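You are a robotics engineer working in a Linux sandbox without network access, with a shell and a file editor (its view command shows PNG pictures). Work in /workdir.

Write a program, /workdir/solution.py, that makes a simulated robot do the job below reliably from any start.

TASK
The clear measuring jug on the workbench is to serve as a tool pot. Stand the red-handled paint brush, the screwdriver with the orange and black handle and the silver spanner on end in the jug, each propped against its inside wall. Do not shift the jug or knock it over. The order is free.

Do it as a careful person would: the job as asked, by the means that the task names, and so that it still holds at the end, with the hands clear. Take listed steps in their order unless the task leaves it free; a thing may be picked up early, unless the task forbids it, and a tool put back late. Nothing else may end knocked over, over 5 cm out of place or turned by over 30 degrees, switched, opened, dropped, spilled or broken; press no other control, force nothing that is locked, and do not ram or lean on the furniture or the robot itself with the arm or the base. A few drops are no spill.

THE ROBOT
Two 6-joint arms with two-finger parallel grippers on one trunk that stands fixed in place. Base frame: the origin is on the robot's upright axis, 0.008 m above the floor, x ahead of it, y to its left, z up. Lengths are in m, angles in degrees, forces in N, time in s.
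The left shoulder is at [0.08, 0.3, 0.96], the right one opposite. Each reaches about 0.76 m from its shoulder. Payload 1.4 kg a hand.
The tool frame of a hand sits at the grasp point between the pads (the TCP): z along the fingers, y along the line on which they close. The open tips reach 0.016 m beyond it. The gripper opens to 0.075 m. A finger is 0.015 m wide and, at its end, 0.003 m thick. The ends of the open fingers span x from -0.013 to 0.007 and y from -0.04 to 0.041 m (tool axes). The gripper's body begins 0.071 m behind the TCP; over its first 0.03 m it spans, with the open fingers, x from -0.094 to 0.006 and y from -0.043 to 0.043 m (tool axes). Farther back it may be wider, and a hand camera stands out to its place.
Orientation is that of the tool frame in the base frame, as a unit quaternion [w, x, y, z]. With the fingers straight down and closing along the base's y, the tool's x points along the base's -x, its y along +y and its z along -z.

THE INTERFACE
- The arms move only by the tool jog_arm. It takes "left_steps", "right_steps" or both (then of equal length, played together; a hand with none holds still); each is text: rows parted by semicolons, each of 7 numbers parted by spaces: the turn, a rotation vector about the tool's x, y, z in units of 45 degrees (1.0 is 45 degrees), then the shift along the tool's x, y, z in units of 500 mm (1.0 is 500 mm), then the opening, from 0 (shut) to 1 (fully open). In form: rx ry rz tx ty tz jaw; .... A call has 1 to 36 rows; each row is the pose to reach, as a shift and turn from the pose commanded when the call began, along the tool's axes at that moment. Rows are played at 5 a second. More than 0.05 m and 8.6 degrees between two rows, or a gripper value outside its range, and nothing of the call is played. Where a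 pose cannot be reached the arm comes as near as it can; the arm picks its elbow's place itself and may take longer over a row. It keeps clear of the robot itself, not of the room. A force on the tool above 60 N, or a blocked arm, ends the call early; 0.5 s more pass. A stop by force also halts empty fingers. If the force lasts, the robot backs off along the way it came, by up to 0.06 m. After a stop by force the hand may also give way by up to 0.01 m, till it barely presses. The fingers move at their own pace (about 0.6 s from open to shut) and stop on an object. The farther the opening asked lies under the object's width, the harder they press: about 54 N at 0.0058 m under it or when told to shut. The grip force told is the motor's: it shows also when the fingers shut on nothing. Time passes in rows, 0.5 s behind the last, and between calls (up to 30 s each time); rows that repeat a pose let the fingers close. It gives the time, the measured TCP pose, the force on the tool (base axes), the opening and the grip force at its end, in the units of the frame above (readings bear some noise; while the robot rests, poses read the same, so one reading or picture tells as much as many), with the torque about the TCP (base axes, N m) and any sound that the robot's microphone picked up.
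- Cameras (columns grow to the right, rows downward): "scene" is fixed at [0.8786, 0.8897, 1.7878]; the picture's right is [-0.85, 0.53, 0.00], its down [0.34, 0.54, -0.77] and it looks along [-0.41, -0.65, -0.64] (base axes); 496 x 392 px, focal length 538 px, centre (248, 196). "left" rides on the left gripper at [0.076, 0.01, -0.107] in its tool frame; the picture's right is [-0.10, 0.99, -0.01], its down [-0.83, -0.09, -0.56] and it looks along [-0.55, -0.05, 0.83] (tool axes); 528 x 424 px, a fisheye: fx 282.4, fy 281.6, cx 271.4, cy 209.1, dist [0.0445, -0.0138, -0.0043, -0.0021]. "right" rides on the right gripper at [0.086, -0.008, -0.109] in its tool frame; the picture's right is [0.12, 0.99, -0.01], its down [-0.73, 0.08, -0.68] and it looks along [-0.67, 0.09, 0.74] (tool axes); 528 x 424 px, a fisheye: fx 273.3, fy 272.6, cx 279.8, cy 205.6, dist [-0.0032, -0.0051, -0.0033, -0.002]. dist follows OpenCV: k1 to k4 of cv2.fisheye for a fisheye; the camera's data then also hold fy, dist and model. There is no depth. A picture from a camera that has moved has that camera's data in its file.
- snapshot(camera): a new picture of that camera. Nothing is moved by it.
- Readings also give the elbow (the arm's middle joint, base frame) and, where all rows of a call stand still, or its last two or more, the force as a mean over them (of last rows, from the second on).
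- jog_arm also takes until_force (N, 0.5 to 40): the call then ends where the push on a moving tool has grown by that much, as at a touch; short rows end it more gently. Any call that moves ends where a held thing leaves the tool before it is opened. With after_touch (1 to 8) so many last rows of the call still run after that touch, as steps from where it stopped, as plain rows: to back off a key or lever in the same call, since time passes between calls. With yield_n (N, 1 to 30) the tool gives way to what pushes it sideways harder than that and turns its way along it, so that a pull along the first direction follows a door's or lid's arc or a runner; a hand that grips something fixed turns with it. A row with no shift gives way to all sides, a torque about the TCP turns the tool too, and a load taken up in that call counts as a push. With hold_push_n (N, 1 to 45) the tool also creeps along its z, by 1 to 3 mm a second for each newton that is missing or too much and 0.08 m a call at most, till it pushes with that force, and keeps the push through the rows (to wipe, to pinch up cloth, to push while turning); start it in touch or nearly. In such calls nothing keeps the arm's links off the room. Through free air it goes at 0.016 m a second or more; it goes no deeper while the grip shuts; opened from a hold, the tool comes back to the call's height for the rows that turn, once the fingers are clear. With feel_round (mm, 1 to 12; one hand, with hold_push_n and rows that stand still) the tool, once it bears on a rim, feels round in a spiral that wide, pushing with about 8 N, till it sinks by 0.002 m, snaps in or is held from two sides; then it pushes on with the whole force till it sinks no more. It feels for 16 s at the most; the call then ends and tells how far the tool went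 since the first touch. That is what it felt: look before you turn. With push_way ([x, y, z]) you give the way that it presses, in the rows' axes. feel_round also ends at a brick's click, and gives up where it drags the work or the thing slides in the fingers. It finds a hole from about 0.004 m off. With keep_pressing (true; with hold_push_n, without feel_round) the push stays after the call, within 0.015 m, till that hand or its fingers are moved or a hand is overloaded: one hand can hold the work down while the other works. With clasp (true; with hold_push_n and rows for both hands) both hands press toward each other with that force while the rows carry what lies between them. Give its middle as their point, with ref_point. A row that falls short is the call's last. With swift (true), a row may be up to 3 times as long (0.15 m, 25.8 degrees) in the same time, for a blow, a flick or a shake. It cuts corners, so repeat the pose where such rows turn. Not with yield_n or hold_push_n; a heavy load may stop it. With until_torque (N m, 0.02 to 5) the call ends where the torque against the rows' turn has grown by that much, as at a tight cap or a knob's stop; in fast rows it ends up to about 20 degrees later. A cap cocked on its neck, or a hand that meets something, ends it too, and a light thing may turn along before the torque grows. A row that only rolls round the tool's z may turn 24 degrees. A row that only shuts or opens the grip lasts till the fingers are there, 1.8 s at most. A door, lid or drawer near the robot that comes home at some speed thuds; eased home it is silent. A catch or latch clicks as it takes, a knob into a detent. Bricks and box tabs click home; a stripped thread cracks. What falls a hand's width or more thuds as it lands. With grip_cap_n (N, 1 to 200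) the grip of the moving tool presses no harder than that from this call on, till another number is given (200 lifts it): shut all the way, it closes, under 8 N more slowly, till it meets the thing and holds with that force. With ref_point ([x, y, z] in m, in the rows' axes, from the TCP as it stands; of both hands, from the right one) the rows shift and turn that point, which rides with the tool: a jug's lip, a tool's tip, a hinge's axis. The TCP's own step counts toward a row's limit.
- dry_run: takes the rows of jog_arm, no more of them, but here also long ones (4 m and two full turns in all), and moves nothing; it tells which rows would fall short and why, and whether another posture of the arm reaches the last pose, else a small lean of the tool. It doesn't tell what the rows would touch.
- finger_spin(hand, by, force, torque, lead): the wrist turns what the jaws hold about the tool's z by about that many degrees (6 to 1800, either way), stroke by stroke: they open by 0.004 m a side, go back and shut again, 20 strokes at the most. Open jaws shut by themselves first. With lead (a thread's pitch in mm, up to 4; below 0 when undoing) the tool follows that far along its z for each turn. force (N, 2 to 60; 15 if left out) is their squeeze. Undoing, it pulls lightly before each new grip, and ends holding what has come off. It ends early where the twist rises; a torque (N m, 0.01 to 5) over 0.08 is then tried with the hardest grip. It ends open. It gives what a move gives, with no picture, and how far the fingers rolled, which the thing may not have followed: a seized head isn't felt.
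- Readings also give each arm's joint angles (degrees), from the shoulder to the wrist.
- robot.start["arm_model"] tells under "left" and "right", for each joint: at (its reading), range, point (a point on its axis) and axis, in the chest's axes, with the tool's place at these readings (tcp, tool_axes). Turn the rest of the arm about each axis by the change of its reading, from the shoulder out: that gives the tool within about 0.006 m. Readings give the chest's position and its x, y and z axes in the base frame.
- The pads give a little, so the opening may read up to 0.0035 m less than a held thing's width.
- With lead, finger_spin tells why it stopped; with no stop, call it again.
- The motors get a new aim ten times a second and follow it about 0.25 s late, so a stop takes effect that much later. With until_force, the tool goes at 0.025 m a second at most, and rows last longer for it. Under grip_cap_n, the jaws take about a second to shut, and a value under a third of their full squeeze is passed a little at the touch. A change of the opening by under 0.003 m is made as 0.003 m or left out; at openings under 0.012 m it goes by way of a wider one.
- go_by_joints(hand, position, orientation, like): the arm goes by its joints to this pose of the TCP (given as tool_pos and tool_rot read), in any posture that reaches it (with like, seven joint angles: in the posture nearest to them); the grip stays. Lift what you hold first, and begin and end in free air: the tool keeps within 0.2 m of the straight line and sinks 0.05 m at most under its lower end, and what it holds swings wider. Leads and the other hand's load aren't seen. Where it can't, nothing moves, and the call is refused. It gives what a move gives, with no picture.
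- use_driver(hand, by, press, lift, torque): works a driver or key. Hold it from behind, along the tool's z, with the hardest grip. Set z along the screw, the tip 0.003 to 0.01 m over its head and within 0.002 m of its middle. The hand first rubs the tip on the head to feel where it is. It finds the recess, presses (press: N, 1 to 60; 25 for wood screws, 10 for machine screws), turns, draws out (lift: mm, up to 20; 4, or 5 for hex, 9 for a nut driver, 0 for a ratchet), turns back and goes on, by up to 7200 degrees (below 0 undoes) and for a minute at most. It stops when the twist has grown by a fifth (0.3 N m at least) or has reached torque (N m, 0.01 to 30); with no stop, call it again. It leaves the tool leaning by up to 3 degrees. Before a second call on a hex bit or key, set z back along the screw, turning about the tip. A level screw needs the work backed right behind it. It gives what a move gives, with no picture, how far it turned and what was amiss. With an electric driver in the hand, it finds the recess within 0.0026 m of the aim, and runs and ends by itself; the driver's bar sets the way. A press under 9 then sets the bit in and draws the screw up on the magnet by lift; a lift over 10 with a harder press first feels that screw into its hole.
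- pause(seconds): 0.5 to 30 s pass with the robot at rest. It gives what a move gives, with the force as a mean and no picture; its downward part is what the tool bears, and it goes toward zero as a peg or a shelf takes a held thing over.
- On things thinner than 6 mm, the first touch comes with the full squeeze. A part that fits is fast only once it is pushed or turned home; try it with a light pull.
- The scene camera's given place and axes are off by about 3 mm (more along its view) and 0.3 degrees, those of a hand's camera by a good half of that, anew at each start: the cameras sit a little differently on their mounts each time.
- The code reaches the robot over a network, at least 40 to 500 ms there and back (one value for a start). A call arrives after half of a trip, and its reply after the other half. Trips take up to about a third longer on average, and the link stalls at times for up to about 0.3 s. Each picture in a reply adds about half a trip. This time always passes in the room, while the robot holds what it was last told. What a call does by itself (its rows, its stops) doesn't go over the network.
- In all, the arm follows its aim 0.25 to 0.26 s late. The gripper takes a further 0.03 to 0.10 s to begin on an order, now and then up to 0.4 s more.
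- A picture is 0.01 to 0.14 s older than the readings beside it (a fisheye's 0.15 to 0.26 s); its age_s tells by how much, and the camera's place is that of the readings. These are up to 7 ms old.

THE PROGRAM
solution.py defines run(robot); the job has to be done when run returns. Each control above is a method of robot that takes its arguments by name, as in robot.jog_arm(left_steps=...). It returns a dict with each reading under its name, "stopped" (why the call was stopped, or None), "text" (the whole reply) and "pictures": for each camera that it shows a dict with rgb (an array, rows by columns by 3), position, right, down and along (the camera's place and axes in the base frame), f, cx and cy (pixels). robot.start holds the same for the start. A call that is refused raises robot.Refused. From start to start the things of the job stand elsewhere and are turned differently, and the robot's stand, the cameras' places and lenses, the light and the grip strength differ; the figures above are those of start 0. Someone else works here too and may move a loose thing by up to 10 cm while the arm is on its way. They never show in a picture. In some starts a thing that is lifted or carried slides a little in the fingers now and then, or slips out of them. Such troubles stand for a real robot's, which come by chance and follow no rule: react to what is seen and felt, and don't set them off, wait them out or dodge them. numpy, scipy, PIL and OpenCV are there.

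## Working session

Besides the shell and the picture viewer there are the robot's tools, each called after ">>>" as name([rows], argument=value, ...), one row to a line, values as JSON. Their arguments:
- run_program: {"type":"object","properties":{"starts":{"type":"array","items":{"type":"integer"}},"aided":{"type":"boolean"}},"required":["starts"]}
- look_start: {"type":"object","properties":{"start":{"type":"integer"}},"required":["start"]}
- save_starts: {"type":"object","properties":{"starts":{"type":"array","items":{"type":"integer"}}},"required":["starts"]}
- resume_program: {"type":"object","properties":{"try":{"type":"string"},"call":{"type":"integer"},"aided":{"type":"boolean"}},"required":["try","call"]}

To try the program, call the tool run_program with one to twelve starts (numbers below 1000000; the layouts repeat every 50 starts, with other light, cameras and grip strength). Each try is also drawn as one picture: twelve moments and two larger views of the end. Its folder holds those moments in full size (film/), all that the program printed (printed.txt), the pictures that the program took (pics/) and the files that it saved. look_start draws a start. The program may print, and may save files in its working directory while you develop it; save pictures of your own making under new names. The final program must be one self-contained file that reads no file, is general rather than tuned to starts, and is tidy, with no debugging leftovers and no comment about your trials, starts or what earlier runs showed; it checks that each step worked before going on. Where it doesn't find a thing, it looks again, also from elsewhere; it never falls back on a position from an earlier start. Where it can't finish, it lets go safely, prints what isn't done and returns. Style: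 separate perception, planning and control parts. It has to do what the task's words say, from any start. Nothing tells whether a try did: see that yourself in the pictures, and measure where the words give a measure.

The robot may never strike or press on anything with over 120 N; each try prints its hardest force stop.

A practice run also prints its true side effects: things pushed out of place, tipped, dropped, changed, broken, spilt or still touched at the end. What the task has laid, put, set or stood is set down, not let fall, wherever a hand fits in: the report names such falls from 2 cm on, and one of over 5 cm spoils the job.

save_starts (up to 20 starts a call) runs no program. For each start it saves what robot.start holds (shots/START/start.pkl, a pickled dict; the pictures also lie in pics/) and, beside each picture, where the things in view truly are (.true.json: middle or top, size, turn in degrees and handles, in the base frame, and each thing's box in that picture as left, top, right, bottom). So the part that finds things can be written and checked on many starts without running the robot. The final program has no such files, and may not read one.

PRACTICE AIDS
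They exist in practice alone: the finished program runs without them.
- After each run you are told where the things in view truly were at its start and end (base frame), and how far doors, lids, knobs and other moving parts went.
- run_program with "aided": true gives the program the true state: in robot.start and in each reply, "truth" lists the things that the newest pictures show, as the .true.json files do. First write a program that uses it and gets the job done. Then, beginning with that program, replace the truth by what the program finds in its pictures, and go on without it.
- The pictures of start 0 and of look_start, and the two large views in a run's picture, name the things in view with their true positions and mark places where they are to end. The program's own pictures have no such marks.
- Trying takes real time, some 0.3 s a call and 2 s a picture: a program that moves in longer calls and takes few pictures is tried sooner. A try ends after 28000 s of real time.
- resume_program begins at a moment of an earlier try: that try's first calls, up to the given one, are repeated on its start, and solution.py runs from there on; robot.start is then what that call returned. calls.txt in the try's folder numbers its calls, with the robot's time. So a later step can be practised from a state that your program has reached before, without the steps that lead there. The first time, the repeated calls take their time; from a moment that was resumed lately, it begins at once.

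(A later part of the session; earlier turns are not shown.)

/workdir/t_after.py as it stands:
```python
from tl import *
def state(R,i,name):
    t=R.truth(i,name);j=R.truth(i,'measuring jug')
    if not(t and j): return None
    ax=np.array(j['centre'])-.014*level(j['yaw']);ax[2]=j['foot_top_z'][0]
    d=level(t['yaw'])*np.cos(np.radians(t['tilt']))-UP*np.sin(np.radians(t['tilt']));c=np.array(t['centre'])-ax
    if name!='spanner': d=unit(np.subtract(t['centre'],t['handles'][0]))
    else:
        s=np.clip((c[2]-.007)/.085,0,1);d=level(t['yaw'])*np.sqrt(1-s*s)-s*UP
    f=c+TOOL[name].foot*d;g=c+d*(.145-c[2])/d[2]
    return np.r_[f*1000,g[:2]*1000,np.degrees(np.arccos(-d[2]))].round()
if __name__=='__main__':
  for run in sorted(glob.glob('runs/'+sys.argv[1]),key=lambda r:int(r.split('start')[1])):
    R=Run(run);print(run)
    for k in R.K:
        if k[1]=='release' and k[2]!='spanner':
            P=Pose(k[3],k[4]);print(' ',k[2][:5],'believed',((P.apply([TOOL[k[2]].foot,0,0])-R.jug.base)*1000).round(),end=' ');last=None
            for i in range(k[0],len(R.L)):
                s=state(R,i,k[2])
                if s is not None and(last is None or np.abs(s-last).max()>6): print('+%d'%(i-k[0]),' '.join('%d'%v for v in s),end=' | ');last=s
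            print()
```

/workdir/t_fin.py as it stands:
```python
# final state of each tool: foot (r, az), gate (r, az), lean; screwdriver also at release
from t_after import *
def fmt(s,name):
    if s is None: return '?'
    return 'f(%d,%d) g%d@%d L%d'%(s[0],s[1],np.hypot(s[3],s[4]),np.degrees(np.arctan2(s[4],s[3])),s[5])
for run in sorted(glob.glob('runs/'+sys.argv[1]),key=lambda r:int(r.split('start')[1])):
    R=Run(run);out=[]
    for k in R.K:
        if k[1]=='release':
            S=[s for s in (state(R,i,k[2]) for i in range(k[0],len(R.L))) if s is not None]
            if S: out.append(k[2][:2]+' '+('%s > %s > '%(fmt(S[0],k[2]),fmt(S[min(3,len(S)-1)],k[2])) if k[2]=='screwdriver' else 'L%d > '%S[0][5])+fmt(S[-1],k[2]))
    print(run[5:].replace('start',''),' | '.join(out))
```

>>> run_program(starts=[3,35,2,5,14,19,27,33], aided=true)

```text
start 3: the program ran to its end; ended at 488 s after 308 calls; force stops 0; side effects: none; picture: runs/012_start3/film.png
truly, at the start (base frame, m): paint brush middle [0.683, -0.218, 0.86], turned 93.0 degrees; measuring jug middle [0.641, 0.039, 0.924], turned -45.0 degrees; cross screwdriver middle [0.543, -0.182, 0.867], turned 43.0 degrees; spanner middle [0.559, 0.238, 0.855], turned -43.0 degrees; thick screw middle [0.724, 0.269, 0.855], turned -9.0 degrees; thick screw middle [0.763, 0.294, 0.855], turned -56.0 degrees; thick screw middle [0.811, 0.3, 0.855], turned -19.0 degrees; right workbench drawer middle [0.768, -0.194, 0.711], slid to 0.0 (shut 0.0, open 0.515); steel plate middle [0.805, -0.185, 0.855], turned -79.0 degrees; pine block middle [0.814, -0.404, 0.873], turned -93.0 degrees; middle workbench drawer middle [0.791, 0.269, 0.711], slid to 0.0 (shut 0.0, open 0.515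)
truly, at the end (base frame, m): paint brush middle [0.599, 0.026, 0.962], turned 37.0 degrees; measuring jug middle [0.641, 0.039, 0.924], turned -45.0 degrees; cross screwdriver middle [0.634, 0.043, 0.944], turned 136.0 degrees; spanner middle [0.619, 0.083, 0.937], turned -58.0 degrees; thick screw middle [0.724, 0.269, 0.855], turned -9.0 degrees; steel plate middle [0.805, -0.185, 0.855], turned -79.0 degrees; bench charger plug middle [0.835, -0.049, 0.858], turned -93.0 degrees; sanding block middle [0.815, 0.032, 0.866], turned -3.0 degrees; thick screw middle [0.763, 0.294, 0.855], turned -56.0 degrees; thick screw middle [0.811, 0.3, 0.855], turned -19.0 degrees
truly, parts that move: right workbench drawer slides from 0 (shut) to 515 (open) mm: 0 at the start, 0 to 0 on the way, 0 at the end; middle workbench drawer slides from 0 (shut) to 515 (open) mm: 0 at the start, 0 to 0 on the way, 0 at the end; driver chuck turns from 0 (shut) to 360 (open) degrees: 0 at the start, 0 to 0 on the way, 0 at the end; right started screw slides from 0 (shut) to 22 (open) mm: 0 at the start, 0 to 0 on the way, 0 at the end; driver trigger slides from 0 (shut) to 7 (open) mm: -0 at the start, -0 to -0 on the way, -0 at the end; middle started screw slides from 0 (shut) to 22 (open) mm: 0 at the start, 0 to 0 on the way, 0 at the end; driver pack gauge button slides from 0 (shut) to 2 (open) mm: -0 at the start, -0 to -0 on the way, -0 at the end; bench grinder wheels turns from 0 (shut) to 180 (open) degrees: 0 at the start, 0 to 0 on the way, 0 at the end
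All three tools stand in the jug

start 35: the program ran to its end; ended at 371 s after 270 calls; force stops 0; side effects: none; picture: runs/012_start35/film.png
truly, at the start (base frame, m): paint brush middle [0.568, -0.183, 0.874], turned -102.0 degrees; measuring jug middle [0.541, 0.056, 0.939], turned -180.0 degrees; cross screwdriver middle [0.458, -0.138, 0.881], turned 115.0 degrees; spanner middle [0.502, 0.26, 0.87], turned -130.0 degrees; thick screw middle [0.606, 0.362, 0.869], turned -67.0 degrees; thick screw middle [0.673, 0.301, 0.869], turned -15.0 degrees; pine block middle [0.676, -0.375, 0.888], turned -82.0 degrees; thick screw middle [0.665, 0.415, 0.869], turned -37.0 degrees; steel plate middle [0.709, -0.189, 0.87], turned -40.0 degrees; driver chuck middle [0.675, 0.352, 1.056], turned to 0.0 degrees (shut 0.0, open 360.0); right started screw middle [0.643, 0.522, 0.923], slid to 0.0 (shut 0.0, open 0.022); bench battery charger middle [0.724, 0.218, 0.891], turned -78.0 degrees; sanding block middle [0.695, 0.1, 0.881], turned 4.0 degrees; right workbench drawer middle [0.678, -0.131, 0.726], slid to 0.0 (shut 0.0, open 0.515); driver battery pack middle [0.762, 0.356, 0.886], turned 93.0 degrees; driver trigger middle [0.743, 0.355, 1.012], slid to -0.0 (shut 0.0, open 0.007)
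truly, at the end (base frame, m): paint brush middle [0.541, 0.022, 0.975], turned 58.0 degrees; measuring jug middle [0.541, 0.055, 0.939], turned -179.0 degrees; cross screwdriver middle [0.592, 0.062, 0.966], turned 170.0 degrees; spanner middle [0.543, 0.094, 0.955], turned -65.0 degrees; bench charger plug middle [0.696, -0.011, 0.873], turned -87.0 degrees; driver chuck middle [0.675, 0.352, 1.056], turned to 0.0 degrees (shut 0.0, open 360.0); steel plate middle [0.709, -0.189, 0.87], turned -40.0 degrees; sanding block middle [0.695, 0.1, 0.881], turned 4.0 degrees; thick screw middle [0.606, 0.362, 0.869], turned -67.0 degrees; thick screw middle [0.673, 0.301, 0.869], turned -15.0 degrees; bench battery charger middle [0.724, 0.218, 0.891], turned -78.0 degrees; pine block middle [0.676, -0.375, 0.888], turned -82.0 degrees; driver trigger middle [0.743, 0.355, 1.012], slid to -0.0 (shut 0.0, open 0.007)
truly, parts that move: driver chuck turns from 0 (shut) to 360 (open) degrees: 0 at the start, 0 to 0 on the way, 0 at the end; right started screw slides from 0 (shut) to 22 (open) mm: 0 at the start, 0 to 0 on the way, 0 at the end; right workbench drawer slides from 0 (shut) to 515 (open) mm: 0 at the start, 0 to 0 on the way, 0 at the end; driver trigger slides from 0 (shut) to 7 (open) mm: -0 at the start, -0 to -0 on the way, -0 at the end; middle started screw slides from 0 (shut) to 22 (open) mm: 0 at the start, 0 to 0 on the way, 0 at the end; left started screw slides from 0 (shut) to 22 (open) mm: 0 at the start, 0 to 0 on the way, 0 at the end; driver pack gauge button slides from 0 (shut) to 2 (open) mm: -0 at the start, -0 to -0 on the way, -0 at the end; bench grinder switch turns from -7 (shut) to 7 (open) degrees: -7 at the start, -7 to -7 on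 the way, -7 at the end
All three tools stand in the jug

start 2: the program ran to its end; ended at 375 s after 286 calls; force stops 0; side effects: none; picture: runs/012_start2/film.png
truly, at the start (base frame, m): paint brush middle [0.554, -0.225, 0.871], turned 134.0 degrees; measuring jug middle [0.424, 0.073, 0.936], turned 118.0 degrees; cross screwdriver middle [0.422, -0.174, 0.878], turned -101.0 degrees; spanner middle [0.44, 0.236, 0.867], turned -169.0 degrees; thick screw middle [0.562, 0.402, 0.866], turned -62.0 degrees; thick screw middle [0.615, 0.366, 0.866], turned 24.0 degrees; thick screw middle [0.645, 0.295, 0.866], turned -16.0 degrees; middle workbench drawer middle [0.62, 0.315, 0.723], slid to 0.0 (shut 0.0, open 0.515); right started screw middle [0.622, 0.505, 0.92], slid to 0.0 (shut 0.0, open 0.022); bench battery charger middle [0.702, 0.201, 0.888], turned -78.0 degrees; sanding block middle [0.659, 0.089, 0.878], turned -9.0 degrees; driver chuck middle [0.702, 0.348, 1.053], turned to 0.0 degrees (shut 0.0, open 360.0); middle started screw middle [0.617, 0.575, 0.92], slid to 0.0 (shut 0.0, open 0.022); steel plate middle [0.665, -0.14, 0.867], turned -83.0 degrees; driver battery pack middle [0.789, 0.347, 0.883], turned 89.0 degrees; driver trigger middle [0.77, 0.347, 1.009], slid to -0.0 (shut 0.0, open 0.007)
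truly, at the end (base frame, m): paint brush middle [0.408, 0.031, 0.972], turned 52.0 degrees; measuring jug middle [0.424, 0.073, 0.936], turned 118.0 degrees; cross screwdriver middle [0.453, 0.059, 0.963], turned 173.0 degrees; spanner middle [0.414, 0.1, 0.953], turned -57.0 degrees; steel plate middle [0.665, -0.14, 0.867], turned -83.0 degrees; bench charger plug middle [0.69, 0.014, 0.87], turned -89.0 degrees; sanding block middle [0.659, 0.089, 0.878], turned -9.0 degrees
truly, parts that move: middle workbench drawer slides from 0 (shut) to 515 (open) mm: 0 at the start, 0 to 0 on the way, 0 at the end; right started screw slides from 0 (shut) to 22 (open) mm: 0 at the start, 0 to 0 on the way, 0 at the end; driver chuck turns from 0 (shut) to 360 (open) degrees: 0 at the start, 0 to 0 on the way, 0 at the end; middle started screw slides from 0 (shut) to 22 (open) mm: 0 at the start, 0 to 0 on the way, 0 at the end; driver trigger slides from 0 (shut) to 7 (open) mm: -0 at the start, -0 to -0 on the way, -0 at the end; right workbench drawer slides from 0 (shut) to 515 (open) mm: -0 at the start, -0 to -0 on the way, -0 at the end; left started screw slides from 0 (shut) to 22 (open) mm: 0 at the start, 0 to 0 on the way, 0 at the end; driver pack gauge button slides from 0 (shut) to 2 (open) mm: -0 at the start, -0 to -0 on the way, -0 at the end
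paint brush: the fingers missed it
All three tools stand in the jug

start 5: the program ran to its end; ended at 350 s after 258 calls; force stops 0; side effects: none; picture: runs/012_start5/film.png
truly, at the start (base frame, m): paint brush middle [0.54, -0.341, 0.859], turned 90.0 degrees; measuring jug middle [0.46, -0.037, 0.923], turned -142.0 degrees; cross screwdriver middle [0.459, -0.266, 0.866], turned -91.0 degrees; spanner middle [0.496, 0.136, 0.854], turned 155.0 degrees; thick screw middle [0.586, 0.238, 0.853], turned -70.0 degrees; thick screw middle [0.592, 0.331, 0.853], turned -92.0 degrees; thick screw middle [0.626, 0.176, 0.853], turned 81.0 degrees; middle workbench drawer middle [0.655, 0.233, 0.71], slid to 0.0 (shut 0.0, open 0.515); middle started screw middle [0.659, 0.493, 0.907], slid to 0.0 (shut 0.0, open 0.022); left started screw middle [0.656, 0.563, 0.907], slid to 0.0 (shut 0.0, open 0.022); bench battery charger middle [0.733, 0.117, 0.875], turned -79.0 degrees; driver chuck middle [0.757, 0.272, 1.04], turned to 0.0 degrees (shut 0.0, open 360.0); sanding block middle [0.686, 0.006, 0.865], turned -5.0 degrees; pine block middle [0.672, -0.465, 0.872], turned -123.0 degrees; dark steel offcut middle [0.813, 0.43, 0.854], turned -94.0 degrees; driver trigger middle [0.825, 0.278, 0.996], slid to -0.0 (shut 0.0, open 0.007)
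truly, at the end (base frame, m): paint brush middle [0.462, -0.055, 0.954], turned 62.0 degrees; measuring jug middle [0.46, -0.036, 0.923], turned -142.0 degrees; cross screwdriver middle [0.481, -0.033, 0.94], turned 127.0 degrees; spanner middle [0.434, -0.013, 0.939], turned -31.0 degrees; steel plate middle [0.673, -0.236, 0.854], turned -101.0 degrees; thick screw middle [0.586, 0.238, 0.853], turned -70.0 degrees; thick screw middle [0.626, 0.176, 0.853], turned 81.0 degrees; sanding block middle [0.686, 0.006, 0.865], turned -5.0 degrees; bench charger plug middle [0.728, -0.079, 0.857], turned -87.0 degrees
truly, parts that move: middle workbench drawer slides from 0 (shut) to 515 (open) mm: 0 at the start, 0 to 0 on the way, 0 at the end; middle started screw slides from 0 (shut) to 22 (open) mm: 0 at the start, 0 to 0 on the way, 0 at the end; left started screw slides from 0 (shut) to 22 (open) mm: 0 at the start, 0 to 0 on the way, 0 at the end; driver chuck turns from 0 (shut) to 360 (open) degrees: 0 at the start, 0 to 0 on the way, 0 at the end; driver trigger slides from 0 (shut) to 7 (open) mm: -0 at the start, -0 to -0 on the way, -0 at the end; right started screw slides from 0 (shut) to 22 (open) mm: 0 at the start, 0 to 0 on the way, 0 at the end; driver pack gauge button slides from 0 (shut) to 2 (open) mm: -0 at the start, -0 to -0 on the way, -0 at the end; right workbench drawer slides from 0 (shut) to 515 (open) mm: 0 at the start, 0 to 0 on the way, 0 at the end
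All three tools stand in the jug

start 14: the program ran to its end; ended at 346 s after 218 calls; force stops 0; side effects: none; picture: runs/012_start14/film.png
truly, at the start (base frame, m): paint brush middle [0.491, -0.197, 0.874], turned -115.0 degrees; measuring jug middle [0.531, 0.077, 0.938], turned 175.0 degrees; cross screwdriver middle [0.368, -0.204, 0.881], turned 84.0 degrees; spanner middle [0.558, 0.241, 0.869], turned 62.0 degrees; pine block middle [0.615, -0.389, 0.887], turned -51.0 degrees; thick screw middle [0.645, 0.387, 0.868], turned -52.0 degrees; thick screw middle [0.697, 0.282, 0.868], turned 54.0 degrees; thick screw middle [0.7, 0.337, 0.868], turned 0.0 degrees; steel plate middle [0.672, -0.161, 0.869], turned -89.0 degrees; right started screw middle [0.697, 0.481, 0.922], slid to 0.0 (shut 0.0, open 0.022); bench battery charger middle [0.735, 0.168, 0.89], turned -86.0 degrees; sanding block middle [0.69, 0.056, 0.88], turned -4.0 degrees; wire brush middle [0.785, -0.31, 0.885], turned -84.0 degrees; middle started screw middle [0.701, 0.551, 0.922], slid to 0.0 (shut 0.0, open 0.022); bench charger plug middle [0.674, 0.008, 0.872], turned -94.0 degrees; driver chuck middle [0.782, 0.294, 1.055], turned to 0.0 degrees (shut 0.0, open 360.0)
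truly, at the end (base frame, m): paint brush middle [0.532, 0.033, 0.978], turned 71.0 degrees; measuring jug middle [0.53, 0.076, 0.938], turned 175.0 degrees; cross screwdriver middle [0.552, 0.073, 0.957], turned -178.0 degrees; spanner middle [0.527, 0.108, 0.954], turned -63.0 degrees; steel plate middle [0.672, -0.161, 0.869], turned -89.0 degrees; bench charger plug middle [0.674, 0.008, 0.872], turned -94.0 degrees; sanding block middle [0.69, 0.056, 0.88], turned -4.0 degrees; pine block middle [0.615, -0.389, 0.887], turned -51.0 degrees; thick screw middle [0.697, 0.282, 0.868], turned 54.0 degrees; bench battery charger middle [0.735, 0.168, 0.89], turned -86.0 degrees; thick screw middle [0.645, 0.387, 0.868], turned -52.0 degrees; driver chuck middle [0.782, 0.294, 1.055], turned to 0.0 degrees (shut 0.0, open 360.0); sponge middle [0.829, -0.103, 0.882]; thick screw middle [0.7, 0.337, 0.868], turned 0.0 degrees
truly, parts that move: right started screw slides from 0 (shut) to 22 (open) mm: 0 at the start, 0 to 0 on the way, 0 at the end; middle started screw slides from 0 (shut) to 22 (open) mm: 0 at the start, 0 to 0 on the way, 0 at the end; driver chuck turns from 0 (shut) to 360 (open) degrees: 0 at the start, 0 to 0 on the way, 0 at the end; driver trigger slides from 0 (shut) to 7 (open) mm: -0 at the start, -0 to -0 on the way, -0 at the end; left started screw slides from 0 (shut) to 22 (open) mm: 0 at the start, 0 to 0 on the way, 0 at the end; driver pack gauge button slides from 0 (shut) to 2 (open) mm: -0 at the start, -0 to -0 on the way, -0 at the end; right workbench drawer slides from 0 (shut) to 515 (open) mm: 0 at the start, 0 to 0 on the way, 0 at the end; bench grinder switch turns from -7 (shut) to 7 (open) degrees: -7 at the start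, -7 to -7 on the way, -7 at the end
All three tools stand in the jug

start 19: the program ran to its end; ended at 367 s after 249 calls; force stops 0; side effects: none; picture: runs/012_start19/film.png
truly, at the start (base frame, m): paint brush middle [0.557, -0.147, 0.864], turned 72.0 degrees; measuring jug middle [0.514, 0.076, 0.928], turned -177.0 degrees; cross screwdriver middle [0.446, -0.224, 0.871], turned 98.0 degrees; spanner middle [0.496, 0.3, 0.859], turned -126.0 degrees; thick screw middle [0.649, 0.318, 0.858], turned -18.0 degrees; thick screw middle [0.707, 0.39, 0.858], turned -40.0 degrees; middle workbench drawer middle [0.693, 0.34, 0.715], slid to 0.0 (shut 0.0, open 0.515); pine block middle [0.736, -0.351, 0.877], turned -122.0 degrees; steel plate middle [0.729, -0.135, 0.859], turned -111.0 degrees; bench battery charger middle [0.769, 0.222, 0.88], turned -80.0 degrees; right started screw middle [0.703, 0.53, 0.912], slid to 0.0 (shut 0.0, open 0.022); sanding block middle [0.735, 0.106, 0.87], turned 2.0 degrees; driver chuck middle [0.759, 0.329, 1.045], turned to 0.0 degrees (shut 0.0, open 360.0); right workbench drawer middle [0.707, -0.123, 0.715], slid to 0.0 (shut 0.0, open 0.515); middle started screw middle [0.7, 0.6, 0.912], slid to 0.0 (shut 0.0, open 0.022); driver trigger middle [0.825, 0.346, 1.001], slid to -0.0 (shut 0.0, open 0.007)
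truly, at the end (base frame, m): paint brush middle [0.525, 0.035, 0.967], turned 81.0 degrees; measuring jug middle [0.512, 0.076, 0.928], turned -176.0 degrees; cross screwdriver middle [0.533, 0.077, 0.947], turned -171.0 degrees; spanner middle [0.509, 0.112, 0.944], turned -50.0 degrees; steel plate middle [0.729, -0.135, 0.859], turned -111.0 degrees; thick screw middle [0.649, 0.318, 0.858], turned -18.0 degrees; bench charger plug middle [0.761, 0.027, 0.862], turned -88.0 degrees; sanding block middle [0.735, 0.106, 0.87], turned 2.0 degrees; driver chuck middle [0.759, 0.329, 1.045], turned to 0.0 degrees (shut 0.0, open 360.0)
truly, parts that move: middle workbench drawer slides from 0 (shut) to 515 (open) mm: 0 at the start, 0 to 0 on the way, 0 at the end; right started screw slides from 0 (shut) to 22 (open) mm: 0 at the start, 0 to 0 on the way, 0 at the end; driver chuck turns from 0 (shut) to 360 (open) degrees: 0 at the start, 0 to 0 on the way, 0 at the end; right workbench drawer slides from 0 (shut) to 515 (open) mm: 0 at the start, 0 to 0 on the way, 0 at the end; middle started screw slides from 0 (shut) to 22 (open) mm: 0 at the start, 0 to 0 on the way, 0 at the end; driver trigger slides from 0 (shut) to 7 (open) mm: -0 at the start, -0 to -0 on the way, -0 at the end; driver pack gauge button slides from 0 (shut) to 2 (open) mm: -0 at the start, -0 to -0 on the way, -0 at the end; bench grinder switch turns from -7 (shut) to 7 (open) degrees: -7 at the start, -7 to -7 on the way, -7 at the end
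spanner: there is no way into the jug as it is held
All three tools stand in the jug

start 27: the program ran to its end; ended at 474 s after 311 calls; force stops 0; side effects: none; picture: runs/012_start27/film.png
truly, at the start (base frame, m): paint brush middle [0.639, -0.272, 0.862], turned 83.0 degrees; measuring jug middle [0.624, 0.001, 0.926], turned 176.0 degrees; cross screwdriver middle [0.551, -0.187, 0.869], turned 57.0 degrees; spanner middle [0.639, 0.23, 0.857], turned -113.0 degrees; thick screw middle [0.747, 0.365, 0.857], turned -26.0 degrees; pine block middle [0.742, -0.384, 0.875], turned -103.0 degrees; thick screw middle [0.747, 0.208, 0.857], turned 25.0 degrees; right workbench drawer middle [0.732, -0.186, 0.713], slid to 0.0 (shut 0.0, open 0.515); steel plate middle [0.775, -0.156, 0.857], turned -106.0 degrees; middle workbench drawer middle [0.781, 0.275, 0.713], slid to 0.0 (shut 0.0, open 0.515); thick screw middle [0.829, 0.281, 0.857], turned -50.0 degrees
truly, at the end (base frame, m): paint brush middle [0.63, -0.04, 0.965], turned 74.0 degrees; measuring jug middle [0.625, 0.001, 0.926], turned 176.0 degrees; cross screwdriver middle [0.648, -0.003, 0.945], turned 180.0 degrees; spanner middle [0.616, 0.032, 0.942], turned -50.0 degrees; steel plate middle [0.775, -0.156, 0.857], turned -106.0 degrees; bench charger plug middle [0.783, -0.015, 0.86], turned -102.0 degrees; pine block middle [0.742, -0.384, 0.875], turned -103.0 degrees; thick screw middle [0.747, 0.208, 0.857], turned 25.0 degrees; sanding block middle [0.792, 0.038, 0.868], turned -6.0 degrees; sponge middle [0.913, -0.125, 0.87]; bench battery charger middle [0.841, 0.148, 0.878], turned -88.0 degrees; wire brush middle [0.863, -0.334, 0.874],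 turned -92.0 degrees
truly, parts that move: right workbench drawer slides from 0 (shut) to 515 (open) mm: 0 at the start, 0 to 0 on the way, 0 at the end; middle workbench drawer slides from 0 (shut) to 515 (open) mm: 0 at the start, 0 to 0 on the way, 0 at the end; driver chuck turns from 0 (shut) to 360 (open) degrees: 0 at the start, 0 to 0 on the way, 0 at the end; right started screw slides from 0 (shut) to 22 (open) mm: 0 at the start, 0 to 0 on the way, 0 at the end; driver trigger slides from 0 (shut) to 7 (open) mm: -0 at the start, -0 to -0 on the way, -0 at the end; middle started screw slides from 0 (shut) to 22 (open) mm: 0 at the start, 0 to 0 on the way, 0 at the end; driver pack gauge button slides from 0 (shut) to 2 (open) mm: -0 at the start, -0 to -0 on the way, -0 at the end; bench grinder switch turns from -7 (shut) to 7 (open) degrees: -7 at the start, -7 to -7 on the way, -7 at the end
All three tools stand in the jug

start 33: the program ran to its end; ended at 326 s after 224 calls; force stops 0; side effects: none; picture: runs/012_start33/film.png
truly, at the start (base frame, m): paint brush middle [0.539, -0.261, 0.859], turned -106.0 degrees; measuring jug middle [0.477, 0.023, 0.924], turned 76.0 degrees; cross screwdriver middle [0.419, -0.233, 0.866], turned 56.0 degrees; spanner middle [0.454, 0.254, 0.855], turned 152.0 degrees; thick screw middle [0.569, 0.362, 0.854], turned -47.0 degrees; thick screw middle [0.583, 0.321, 0.854], turned 36.0 degrees; thick screw middle [0.599, 0.249, 0.854], turned 48.0 degrees; middle workbench drawer middle [0.633, 0.272, 0.711], slid to 0.0 (shut 0.0, open 0.515); right started screw middle [0.656, 0.461, 0.908], slid to 0.0 (shut 0.0, open 0.022); pine block middle [0.617, -0.415, 0.873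], turned -102.0 degrees; bench battery charger middle [0.701, 0.15, 0.876], turned -84.0 degrees; driver chuck middle [0.702, 0.257, 1.041], turned to 0.0 degrees (shut 0.0, open 360.0); middle started screw middle [0.659, 0.531, 0.908], slid to 0.0 (shut 0.0, open 0.022); right workbench drawer middle [0.614, -0.191, 0.711], slid to 0.0 (shut 0.0, open 0.515); sanding block middle [0.659, 0.036, 0.866], turned -2.0 degrees; steel plate middle [0.652, -0.162, 0.855], turned -88.0 degrees
truly, at the end (base frame, m): paint brush middle [0.45, -0.028, 0.962], turned 52.0 degrees; measuring jug middle [0.477, 0.023, 0.924], turned 76.0 degrees; cross screwdriver middle [0.498, 0.007, 0.954], turned -170.0 degrees; spanner middle [0.452, 0.042, 0.94], turned -58.0 degrees; steel plate middle [0.652, -0.162, 0.855], turned -88.0 degrees; bench charger plug middle [0.679, -0.045, 0.858], turned -92.0 degrees; thick screw middle [0.599, 0.249, 0.854], turned 48.0 degrees; sanding block middle [0.659, 0.036, 0.866], turned -2.0 degrees; pine block middle [0.617, -0.415, 0.873], turned -102.0 degrees; thick screw middle [0.583, 0.321, 0.854], turned 36.0 degrees; driver chuck middle [0.702, 0.257, 1.041], turned to 0.0 degrees (shut 0.0, open 360.0); thick screw middle [0.569, 0.362, 0.854], turned -47.0 degrees
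truly, parts that move: middle workbench drawer slides from 0 (shut) to 515 (open) mm: 0 at the start, 0 to 0 on the way, 0 at the end; right started screw slides from 0 (shut) to 22 (open) mm: 0 at the start, 0 to 0 on the way, 0 at the end; driver chuck turns from 0 (shut) to 360 (open) degrees: 0 at the start, 0 to 0 on the way, 0 at the end; middle started screw slides from 0 (shut) to 22 (open) mm: 0 at the start, 0 to 0 on the way, 0 at the end; right workbench drawer slides from 0 (shut) to 515 (open) mm: 0 at the start, 0 to 0 on the way, 0 at the end; driver trigger slides from 0 (shut) to 7 (open) mm: -0 at the start, -0 to -0 on the way, -0 at the end; left started screw slides from 0 (shut) to 22 (open) mm: 0 at the start, 0 to 0 on the way, 0 at the end; driver pack gauge button slides from 0 (shut) to 2 (open) mm: -0 at the start, -0 to -0 on the way, -0 at the end
All three tools stand in the jug
```

```bash
cd /workdir && ls && wc -l parts/*.py && python tl.py '012_*' 'SETBACK' 2>&1 | tail -40; python t_fin.py '012_*'
```

```text
__pycache__
ba.py
ba2.py
build.sh
dev.py
devwrap.py
dump.py
ed.py
ends.py
explore1.py
explore2.py
explore3.py
explore4.py
meas.py
meas2.py
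mont.py
off.py
parts
parts_v1
parts_v2
pics
rect.py
runs
shots
show.py
solution.py
start0
t_after.py
t_cal.py
t_col.py
t_cross.py
t_dist.py
t_edge.py
t_fin.py
t_find.py
t_held.py
t_ins.py
t_jug.py
t_jug2.py
t_jug3.py
t_lay.py
t_map.py
t_pl.py
t_plan.py
t_prior.py
t_prof.py
t_rake.py
t_sp.py
t_st.py
t_stand.py
t_touch.py
t_w.py
tl.py
  163 parts/10_geometry.py
  150 parts/20_models.py
  231 parts/30_view.py
  219 parts/40_find.py
   73 parts/50_jug.py
  307 parts/60_plan.py
   97 parts/70_control.py
  376 parts/80_job.py
 1616 total
== runs/012_start2
124 release screwdriver foot over floor -7, centre err [4. 5. 3.]
154 SETBACK paint brush the fingers missed it
233 release paint brush foot over floor -4, centre err [ 0. -0.  2.]
281 release spanner foot over floor -3, centre err [ 1. -0. -0.]
== runs/012_start3
132 release screwdriver foot over floor -7, centre err [4. 4. 1.]
228 release paint brush foot over floor 1, centre err [-1. -0.  4.]
303 release spanner foot over floor -4, centre err [1. 8. 6.]
== runs/012_start5
124 release screwdriver foot over floor -7, centre err [7. 6. 1.]
174 release paint brush foot over floor -4, centre err [ 6. -1.  4.]
253 release spanner foot over floor -3, centre err [ 4. -1. -0.]
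== runs/012_start14
93 release screwdriver foot over floor -6, centre err [ 8.  1. -0.]
137 release paint brush foot over floor -4, centre err [ 6. -0.  2.]
213 release spanner foot over floor -3, centre err [ 6. -2. -3.]
== runs/012_start19
96 release screwdriver foot over floor -7, centre err [4. 4. 2.]
97 JUG [-2.  0.  0.] tilt 0
146 release paint brush foot over floor -3, centre err [2. 1. 4.]
170 SETBACK spanner there is no way into the jug as it is held
244 release spanner foot over floor -4, centre err [3. 2. 0.]
== runs/012_start27
128 release screwdriver foot over floor -3, centre err [20.  3.  2.]
226 release paint brush foot over floor -3, centre err [3. 0. 4.]
306 release spanner foot over floor 2, centre err [7. 1. 1.]
== runs/012_start33
94 release screwdriver foot over floor -7, centre err [5. 1. 2.]
171 release paint brush foot over floor -4, centre err [5. 0. 1.]
219 release spanner foot over floor -3, centre err [ 5. -0. -0.]
== runs/012_start35
99 release screwdriver foot over floor -8, centre err [-1. -4.  2.]
183 release paint brush foot over floor -4, centre err [ 2. -0.  2.]
265 release spanner foot over floor -4, centre err [ 5.  0. -3.]
012_2 sc f(-4,-8) g32@0 L15 > f(-4,-8) g40@0 L18 > f(-14,2) g39@-4 L21 | pa L12 > f(0,-2) g49@-127 L19 | sp L12 > f(-6,24) g55@114 L12
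012_3 sc f(-3,-1) g32@-25 L14 > f(-2,1) g38@-26 L16 > f(-33,29) g35@-47 L29 | pa L13 > f(-8,-4) g49@-144 L16 | sp L18 > f(5,7) g59@114 L22
012_5 sc f(-1,-6) g34@3 L15 > f(1,-6) g39@2 L16 > f(-17,32) g38@-47 L27 | pa L13 > f(13,14) g48@-111 L25 | sp L12 > f(-18,3) g54@156 L15
012_14 sc f(-10,-3) g31@3 L17 > f(-54,-3) g46@0 L36 > f(-53,-5) g48@1 L37 | pa L10 > f(-7,-23) g48@-105 L10 | sp L15 > f(-7,13) g52@117 L15
012_19 sc f(-6,-4) g32@7 L16 > f(-52,-11) g47@8 L37 > f(-54,-11) g47@8 L37 | pa L11 > f(2,-18) g49@-92 L13 | sp L12 > f(-2,18) g54@119 L15
012_27 sc f(-26,-6) g17@-3 L18 > f(-49,-3) g46@-3 L35 > f(-49,-3) g46@-3 L35 | pa L10 > f(-2,-15) g49@-102 L14 | sp L0 > f(-8,15) g55@126 L15
012_33 sc f(-7,-8) g32@0 L16 > f(-6,-10) g38@1 L18 > f(-6,-10) g38@1 L18 | pa L11 > f(-6,-15) g53@-122 L15 | sp L12 > f(-10,13) g54@123 L15
012_35 sc f(11,12) g36@9 L10 > f(10,12) g49@4 L16 > f(10,14) g50@3 L16 | pa L13 > f(6,-3) g48@-115 L20 | sp L12 > f(-2,18) g55@108 L15
```

```bash
cd /workdir && cat parts/80_job.py
```

```text
# =============================================================================
# Control: the job
# =============================================================================

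class Job:
    # Stances for looking round: inward swivel, reach, height over the shoulder, tilt, roll and extra inward turn.
    HOME = (0, 0.28, 0.10, 16, 0, 0)
    BENCH_STANCES = [(12, 0.40, 0.13, 28, -85, 0), (0, 0.46, 0.10, 30, 0, 0), (-8, 0.37, 0.11, 20, 80, 0),
                     (8, 0.50, 0.15, 42, 100, 0), (12, 0.42, 0.14, 55, 15, 35)]
    MIDDLE_STANCES = [(20, 0.52, 0.24, 100, 0, 25), (35, 0.50, 0.24, 95, 0, -25), (33, 0.48, 0.20, 62, 0, -33),
                      (40, 0.38, 0.14, 33, 0, -40), (25, 0.36, 0.12, 22, 0, 0)]
    LYING_SCORE, CLOSE_SCORE, HELD_SCORE, STANDING_SCORE, JUG_SCORE = 0.38, 0.28, 0.2, 0.25, 0.3
    SHUT = 0.003
    TRIES = 4

    def __init__(self, robot):
        self.arms = [Arm(robot, side) for side in ("left", "right")]
        self.scene = None
        self.planners, self.loads = {}, {}
        self.last_beds = {}  # where the tools lay that have left their places on the bench
        self.done = set()

    def other(self, arm):
        return self.arms[arm is self.arms[0]]

    def by_nearness(self, place):
        return sorted(self.arms, key=lambda arm: np.linalg.norm(place - self.planners[arm].pivot))

    # ---- moving about

    @staticmethod
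    def stance(arm, swivel, reach, height, tilt, roll, inward):
        pivot, shoulder = arm.kinematics.points[:2]
        side = np.sign(pivot[1])
        place = [*pivot[:2], shoulder[2] + height] + reach * level(-side * swivel)
        return Pose(place, hand_axes(-side * (swivel + inward), tilt, side * roll))

    def travel(self, arm, goal):
        if np.all(arm.pose.gap(goal) < (0.015, 2.5)) and abs(arm.jaw - arm.opening) < 0.005:
            return
        other, load = self.other(arm), self.loads.get(arm)
        balls = self.planners[other].body(other.kinematics.inverse(other.pose), other.opening)
        room, route = self.planners[arm].plan_route(arm.pose, goal, max(arm.jaw, arm.opening), load, balls)
        if room < 0.002:
            raise Setback("there is no clear way for the arm")
        arm.follow(route, arm.STEADY if load else arm.BRISK)

    def lift(self, arm):
        arm.follow([self.planners[arm].above(arm.pose, height) for height in (0.025, Planner.HOVER)], arm.GENTLE)

    def look_from(self, arm, pose):
        arm.jaw = self.SHUT
        self.travel(arm, pose)
        return arm.look()

    def step_aside(self, arm):
        """Take the arm to where it is out of the way and sees the jug."""
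        arm.jaw = self.SHUT
        self.travel(arm, self.planners[arm].plan_watch())

    def watch(self, arm):
        self.step_aside(arm)
        return arm.look()

    # ---- finding things

    def survey(self):
        for arm in self.arms:
            arm.follow([arm.pose.shifted(max(arm.kinematics.points[1, 2] + 0.01 - arm.pose.p[2], 0.0) * UP)], arm.BRISK)
            arm.jaw = self.SHUT
            arm.swing(self.stance(arm, *self.HOME))
        views = []
        for change in (np.zeros(6), (3, -0.02, 0.02, 8, -15, -8)):
            for arm in self.arms:
                for stance in (*self.BENCH_STANCES, *self.MIDDLE_STANCES, self.HOME):
                    arm.swing(self.stance(arm, *np.add(stance, change)))
                    views.append(arm.look())
            self.scene = self.read_scene(views)
            if self.scene:
                self.planners = {arm: Planner(arm.calibration, self.scene) for arm in self.arms}
                return
        raise Setback("the bench or the jug was not found")

    def read_scene(self, views):
        height = calibrate(views, [arm.calibration for arm in self.arms])
        if height is None:
            return None
        for arm in self.arms:
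            own = [view for view in views if view.calibration is arm.calibration]
            wood = wood_colour(own, height)
            arm.wood += wood
            for view in own:
                view.colour -= wood
        keep("cal", height, [arm.calibration.values for arm in self.arms], [arm.wood for arm in self.arms])
        base, value = find_jug(views, height)
        keep("jug", base)
        if value < self.JUG_SCORE:
            return None
        fits = {tool: find_lying(tool, views, height) for tool in TOOLS}
        lying = {tool: pose for tool, (pose, value) in fits.items() if value > self.LYING_SCORE}

        def known(points):
            return np.min([np.linalg.norm(points - base, axis=-1) - 0.08]
                          + [tool.distance(pose, points) - tool.height - 0.012 for tool, pose in lying.items()], 0)

        return Scene(Bench(views, height, known), Jug(base, find_handle(base, views)), lying)

    def spot(self, tool, views, expected=None):
        """Note where these views show the tool lying; false where they do not."""
        pose, value = find_lying(tool, views, self.scene.bench.height, expected)
        if value < self.LYING_SCORE:
            return False
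        self.scene.standing.pop(tool, None)
        self.scene.lying[tool] = pose
        return True

    def inspect(self, tool, views):
        """Note how these views show the tool standing in the jug; false where they do not."""
        pose, value = find_standing(tool, self.scene.jug, views, self.scene.standing.get(tool))
        if value < self.STANDING_SCORE:
            return False
        self.scene.standing[tool] = pose
        self.done.add(tool)
        return True

    def look_over(self, place):
        """Two pictures of a part of the bench."""
        arm = self.by_nearness(place)[0]
        planner = self.planners[arm]
        inward = azimuth_of(planner.pivot - place)
        return [self.look_from(arm, planner.plan_view(spot, level(inward + 90.0), inward, 65.0, 0.33))
                for spot in place + [[-0.05], [0.05]] * level(inward)]

    def search(self, tool):
        """Find a tool again: near its last place, else anywhere on the bench or in the jug."""
        bed = self.last_beds.pop(tool, None)
        if bed and self.spot(tool, self.look_over(bed.p), bed):
            return
        views = []
        for arm in self.arms:
            self.step_aside(self.other(arm))
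            for swivel in (-25.0, 0.0, 25.0):
                place = self.planners[arm].pivot * [1.0, 1.0, 0.0] + self.scene.bench.height * UP + 0.48 * level(swivel)
                with suppress(Setback):
                    views += self.look_over(place)
        if not (views and self.spot(tool, views)) and not self.inspect(tool, [self.watch(arm) for arm in self.arms]):
            raise Setback("it was not found")

    def check_jug(self, view):
        """Whether a view shows the jug in its place."""
        jug = self.scene.jug
        base, value = find_jug([view], self.scene.bench.height, jug.base)
        note("jug moved", (1000 * (base - jug.base)).round(1), round(value, 2))
        return value > self.JUG_SCORE and np.linalg.norm(base - jug.base) < 0.014

    def follow_jug(self, arm):
        """See that the jug is in its place, or find it anew from several sides. Gives the arm's last view of it."""
        view = self.watch(arm)
        if self.check_jug(view):
            return view
        planner, old = self.planners[arm], self.scene.jug.base
        views = [view] + [self.look_from(arm, planner.plan_watch(azimuth, 45.0)) for azimuth in (115.0, 150.0)]
        base, value = find_jug(views, self.scene.bench.height, old)
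        if value < self.JUG_SCORE:
            raise Setback("the jug was not found")
        self.scene.jug = Jug(base, find_handle(base, views))
        self.scene.standing = {tool: pose.shifted(base - old) for tool, pose in self.scene.standing.items()}
        return self.watch(arm)

    # ---- on the bench

    def choose(self, tool):
        """The arm and the plan for the next step with a lying tool."""
        best, choice = np.inf, None
        for detour, method in ((0.0, Planner.plan_take), (0.35, Planner.plan_shift), (0.8, Planner.plan_rake)):
            for arm in self.by_nearness(self.scene.lying[tool].p):
                if best > detour + 0.05:
                    cost, plan = method(self.planners[arm], tool)
                    note("plan", arm.side, type(plan).__name__, round(cost, 2))
                    if cost < Planner.WORKABLE and cost + detour < best:
                        best, choice = cost + detour, (arm, plan)
        if not choice:
            raise Setback("no hand can get at it")
        return choice

    def sight(self, arm, tool, least):
        """Refine a lying tool's pose in the picture of the hand over it; false where it has left that place."""
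        known = self.scene.lying[tool]
        pose, value = sharpen(tool, known, [arm.look()], 0.008, 0.005)
        note("sight", tool.name, round(value, 2), (1000 * known.local(pose.p)[:2]).round(1), pose.gap(known)[1].round(1))
        keep("fit", tool.name, pose.p, pose.R, value, [arm.call])
        if value > least:
            self.scene.lying[tool] = pose
        return value > least

    def approach(self, arm, tool, plan):
        """Bring the open fingers down to the tool, looking at it on the way; false where it has moved."""
        planner, lying = self.planners[arm], self.scene.lying
        arm.jaw = plan.opening
        self.travel(arm, planner.above(lying[tool] @ plan.grip, Planner.HOVER))
        if not self.sight(arm, tool, self.LYING_SCORE):
            return False
        arm.follow([planner.above(lying[tool] @ plan.grip, 2.0 * tool.height + 0.012)], arm.GENTLE)
        if not isinstance(plan, Rake) and not self.sight(arm, tool, self.CLOSE_SCORE):
            return False
        self.lower(arm, lying[tool] @ plan.grip)
        return isinstance(plan, Rake) or self.sight(arm, tool, self.CLOSE_SCORE)

    def lower(self, arm, goal):
        heights = np.linspace(arm.pose.p[2] - goal.p[2], 0.012, 3)[1:]
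        arm.follow([self.planners[arm].above(goal, height) for height in heights], arm.GENTLE)
        arm.touch_down(goal)

    def leave(self, arm, tool):
        """Raise the hand from a tool that is no longer where it was last seen."""
        self.last_beds[tool] = self.scene.lying.pop(tool)
        if arm.pose.p[2] < self.scene.bench.height + Planner.HOVER:
            self.lift(arm)

    def check_grip(self, arm):
        if not self.loads[arm].fits(arm.opening):
            raise Setback("it does not sit between the fingers")

    def pick_up(self, arm, tool, plan):
        arm.set_jaw(0.0)
        along = self.scene.lying[tool].local(arm.pose.p)[0] - plan.grip.p[0]
        load = Load(tool, plan.grip.shifted([along, 0.0, 0.0]).inverse())
        if not load.fits(arm.opening):
            arm.set_jaw(plan.opening)
            raise Setback("the fingers missed it")
        self.loads[arm] = load
        self.leave(arm, tool)
        self.check_grip(arm)

    def lay_down(self, arm, plan):
        (tool, seat), goal = self.loads[arm], plan.goal @ plan.grip
        droop = max(plan.goal.p[2] - tool.foot_at(goal @ seat)[2], 0.0)
        self.travel(arm, self.planners[arm].above(goal, Planner.HOVER + droop))
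        self.lower(arm, goal)
        del self.loads[arm]
        self.scene.lying[tool] = plan.goal
        arm.set_jaw(plan.opening)
        self.lift(arm)

    def rake(self, arm, tool, plan):
        end = arm.pose.shifted(plan.pull + 0.001 * UP)
        arm.follow([end, end.shifted(-0.012 * unit(plan.pull))], arm.GENTLE)
        self.scene.lying[tool] = self.scene.lying[tool].shifted(plan.pull)
        self.leave(arm, tool)

    def fetch(self, tool):
        """Get the tool into a hand by its head, first bringing it to where that can be done. Gives the arm."""
        for _ in range(8):
            if tool not in self.scene.lying:
                self.search(tool)
                if tool in self.done:
                    return None
            self.follow_jug(self.by_nearness(self.scene.lying[tool].p)[1])
            arm, plan = self.choose(tool)
            self.step_aside(self.other(arm))
            if not self.approach(arm, tool, plan):
                self.leave(arm, tool)
            elif isinstance(plan, Rake):
                self.rake(arm, tool, plan)
            else:
                self.pick_up(arm, tool, plan)
                if isinstance(plan, Take):
                    return arm
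                self.lay_down(arm, plan)
        raise Setback("it could not be taken up")

    # ---- at the jug

    def measure_load(self, arm, backdrop):
        """See how the tool sits in the hand. Gives how far that moves its foot, or None where it does not show."""
        self.check_grip(arm)
        (tool, seat), side_view = self.loads[arm], self.other(arm).look()
        if not self.check_jug(side_view):
            raise Setback("the jug is not in its place")
        found, value = find_held(tool, seat, arm.look(), side_view.keep_changes(backdrop))
        if value < self.HELD_SCORE:
            return None
        self.loads[arm] = Load(tool, found)
        return np.linalg.norm(tool.foot_at(found) - tool.foot_at(seat))

    def line_up(self, arm, backdrop):
        """Bring the tool's foot over the jug's mouth. Gives the tool's way in."""
        for _ in range(4):
            cost, path = self.planners[arm].plan_stand(self.loads[arm])
            if cost > Planner.WORKABLE:
                raise Setback("there is no way into the jug as it is held")
            self.travel(arm, path[0] @ self.loads[arm].seat.inverse())
            change = self.measure_load(arm, backdrop)
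            if change is None:
                raise Setback("it does not show in the hand")
            if change < 0.012:
                break
        return path

    def insert(self, arm, path, backdrop):
        """Lower the tool in stages and lean it over; after a setback, draw it out the way it came."""
        try:
            for stage in (path[:2], path[2:5], path[5:8]):
                hands = stage @ self.loads[arm].seat.inverse()
                arm.follow(hands, arm.GENTLE)
                arm.settle(hands[-1], 0.003)
                self.measure_load(arm, backdrop)
            hands = path[8:] @ self.loads[arm].seat.inverse()
            arm.follow(hands.shifted(0.012 * UP), arm.GENTLE)
            arm.touch_down(hands[-1])
        except Setback:
            hands = path[-2::-1] @ self.loads[arm].seat.inverse()
            arm.follow([hand for hand in hands[:-1] if hand.p[2] > arm.pose.p[2]] + [hands[-1]], arm.GENTLE)
            raise

    def stand(self, arm):
        backdrop = self.follow_jug(self.other(arm))
        self.insert(arm, self.line_up(arm, backdrop), backdrop)
        tool, seat = self.loads.pop(arm)
        self.scene.standing[tool] = arm.pose @ seat
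        keep("release", tool.name, (arm.pose @ seat).p, (arm.pose @ seat).R)
        arm.set_jaw(arm.opening + 0.02)
        arm.follow(Planner.withdrawal(arm.pose)[1:], arm.GENTLE)
        views = [self.watch(arm), self.other(arm).look()]
        for each in self.scene.standing:
            self.inspect(each, views)
        if tool not in self.done and not self.inspect(tool, [views[1].keep_changes(backdrop)]):
            raise Setback("it does not show in the jug")

    # ---- the whole job

    def recover(self, arm):
        """After a setback, get the hand empty and into free air."""
        for _ in range(3):
            if arm in self.loads and arm.opening < self.SHUT:
                del self.loads[arm]
            with suppress(Setback):
                if arm.pose.p[2] < self.scene.bench.height + 0.05:
                    self.lift(arm)
                if arm in self.loads:
                    self.lay_down(arm, self.planners[arm].plan_rest(self.loads[arm]))
                return
        with suppress(Setback):
            lowest = arm.pose.shifted((self.scene.bench.height + 0.02 - arm.pose.p[2]) * UP)
            arm.follow([lowest], arm.GENTLE, until_force=12.0)
        arm.set_jaw(arm.opening + 0.02)
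        raise Setback(f"the {arm.side} arm has no clear way")

    def run(self):
        self.survey()
        tries = dict.fromkeys(TOOLS, 0)
        while waiting := [tool for tool in TOOLS if tool not in self.done and tries[tool] < self.TRIES]:
            tool = min(waiting, key=lambda tool: tries[tool] // 3)
            tries[tool] += 1
            try:
                if arm := self.fetch(tool):
                    self.stand(arm)
            except Setback as setback:
                print(f"{tool.name}: {setback}")
                note("SETBACK", tool.name, setback)
                for arm in self.arms:
                    self.recover(arm)
        for arm in self.arms:
            self.step_aside(arm)


def run(robot):
    job = Job(robot)
    try:
        job.run()
    except Setback as setback:
        print(f"Stopped: {setback}")
    missing = [tool.name for tool in TOOLS if tool not in job.done]
    print(f"Not standing in the jug: {', '.join(missing)}" if missing else "All three tools stand in the jug")
```

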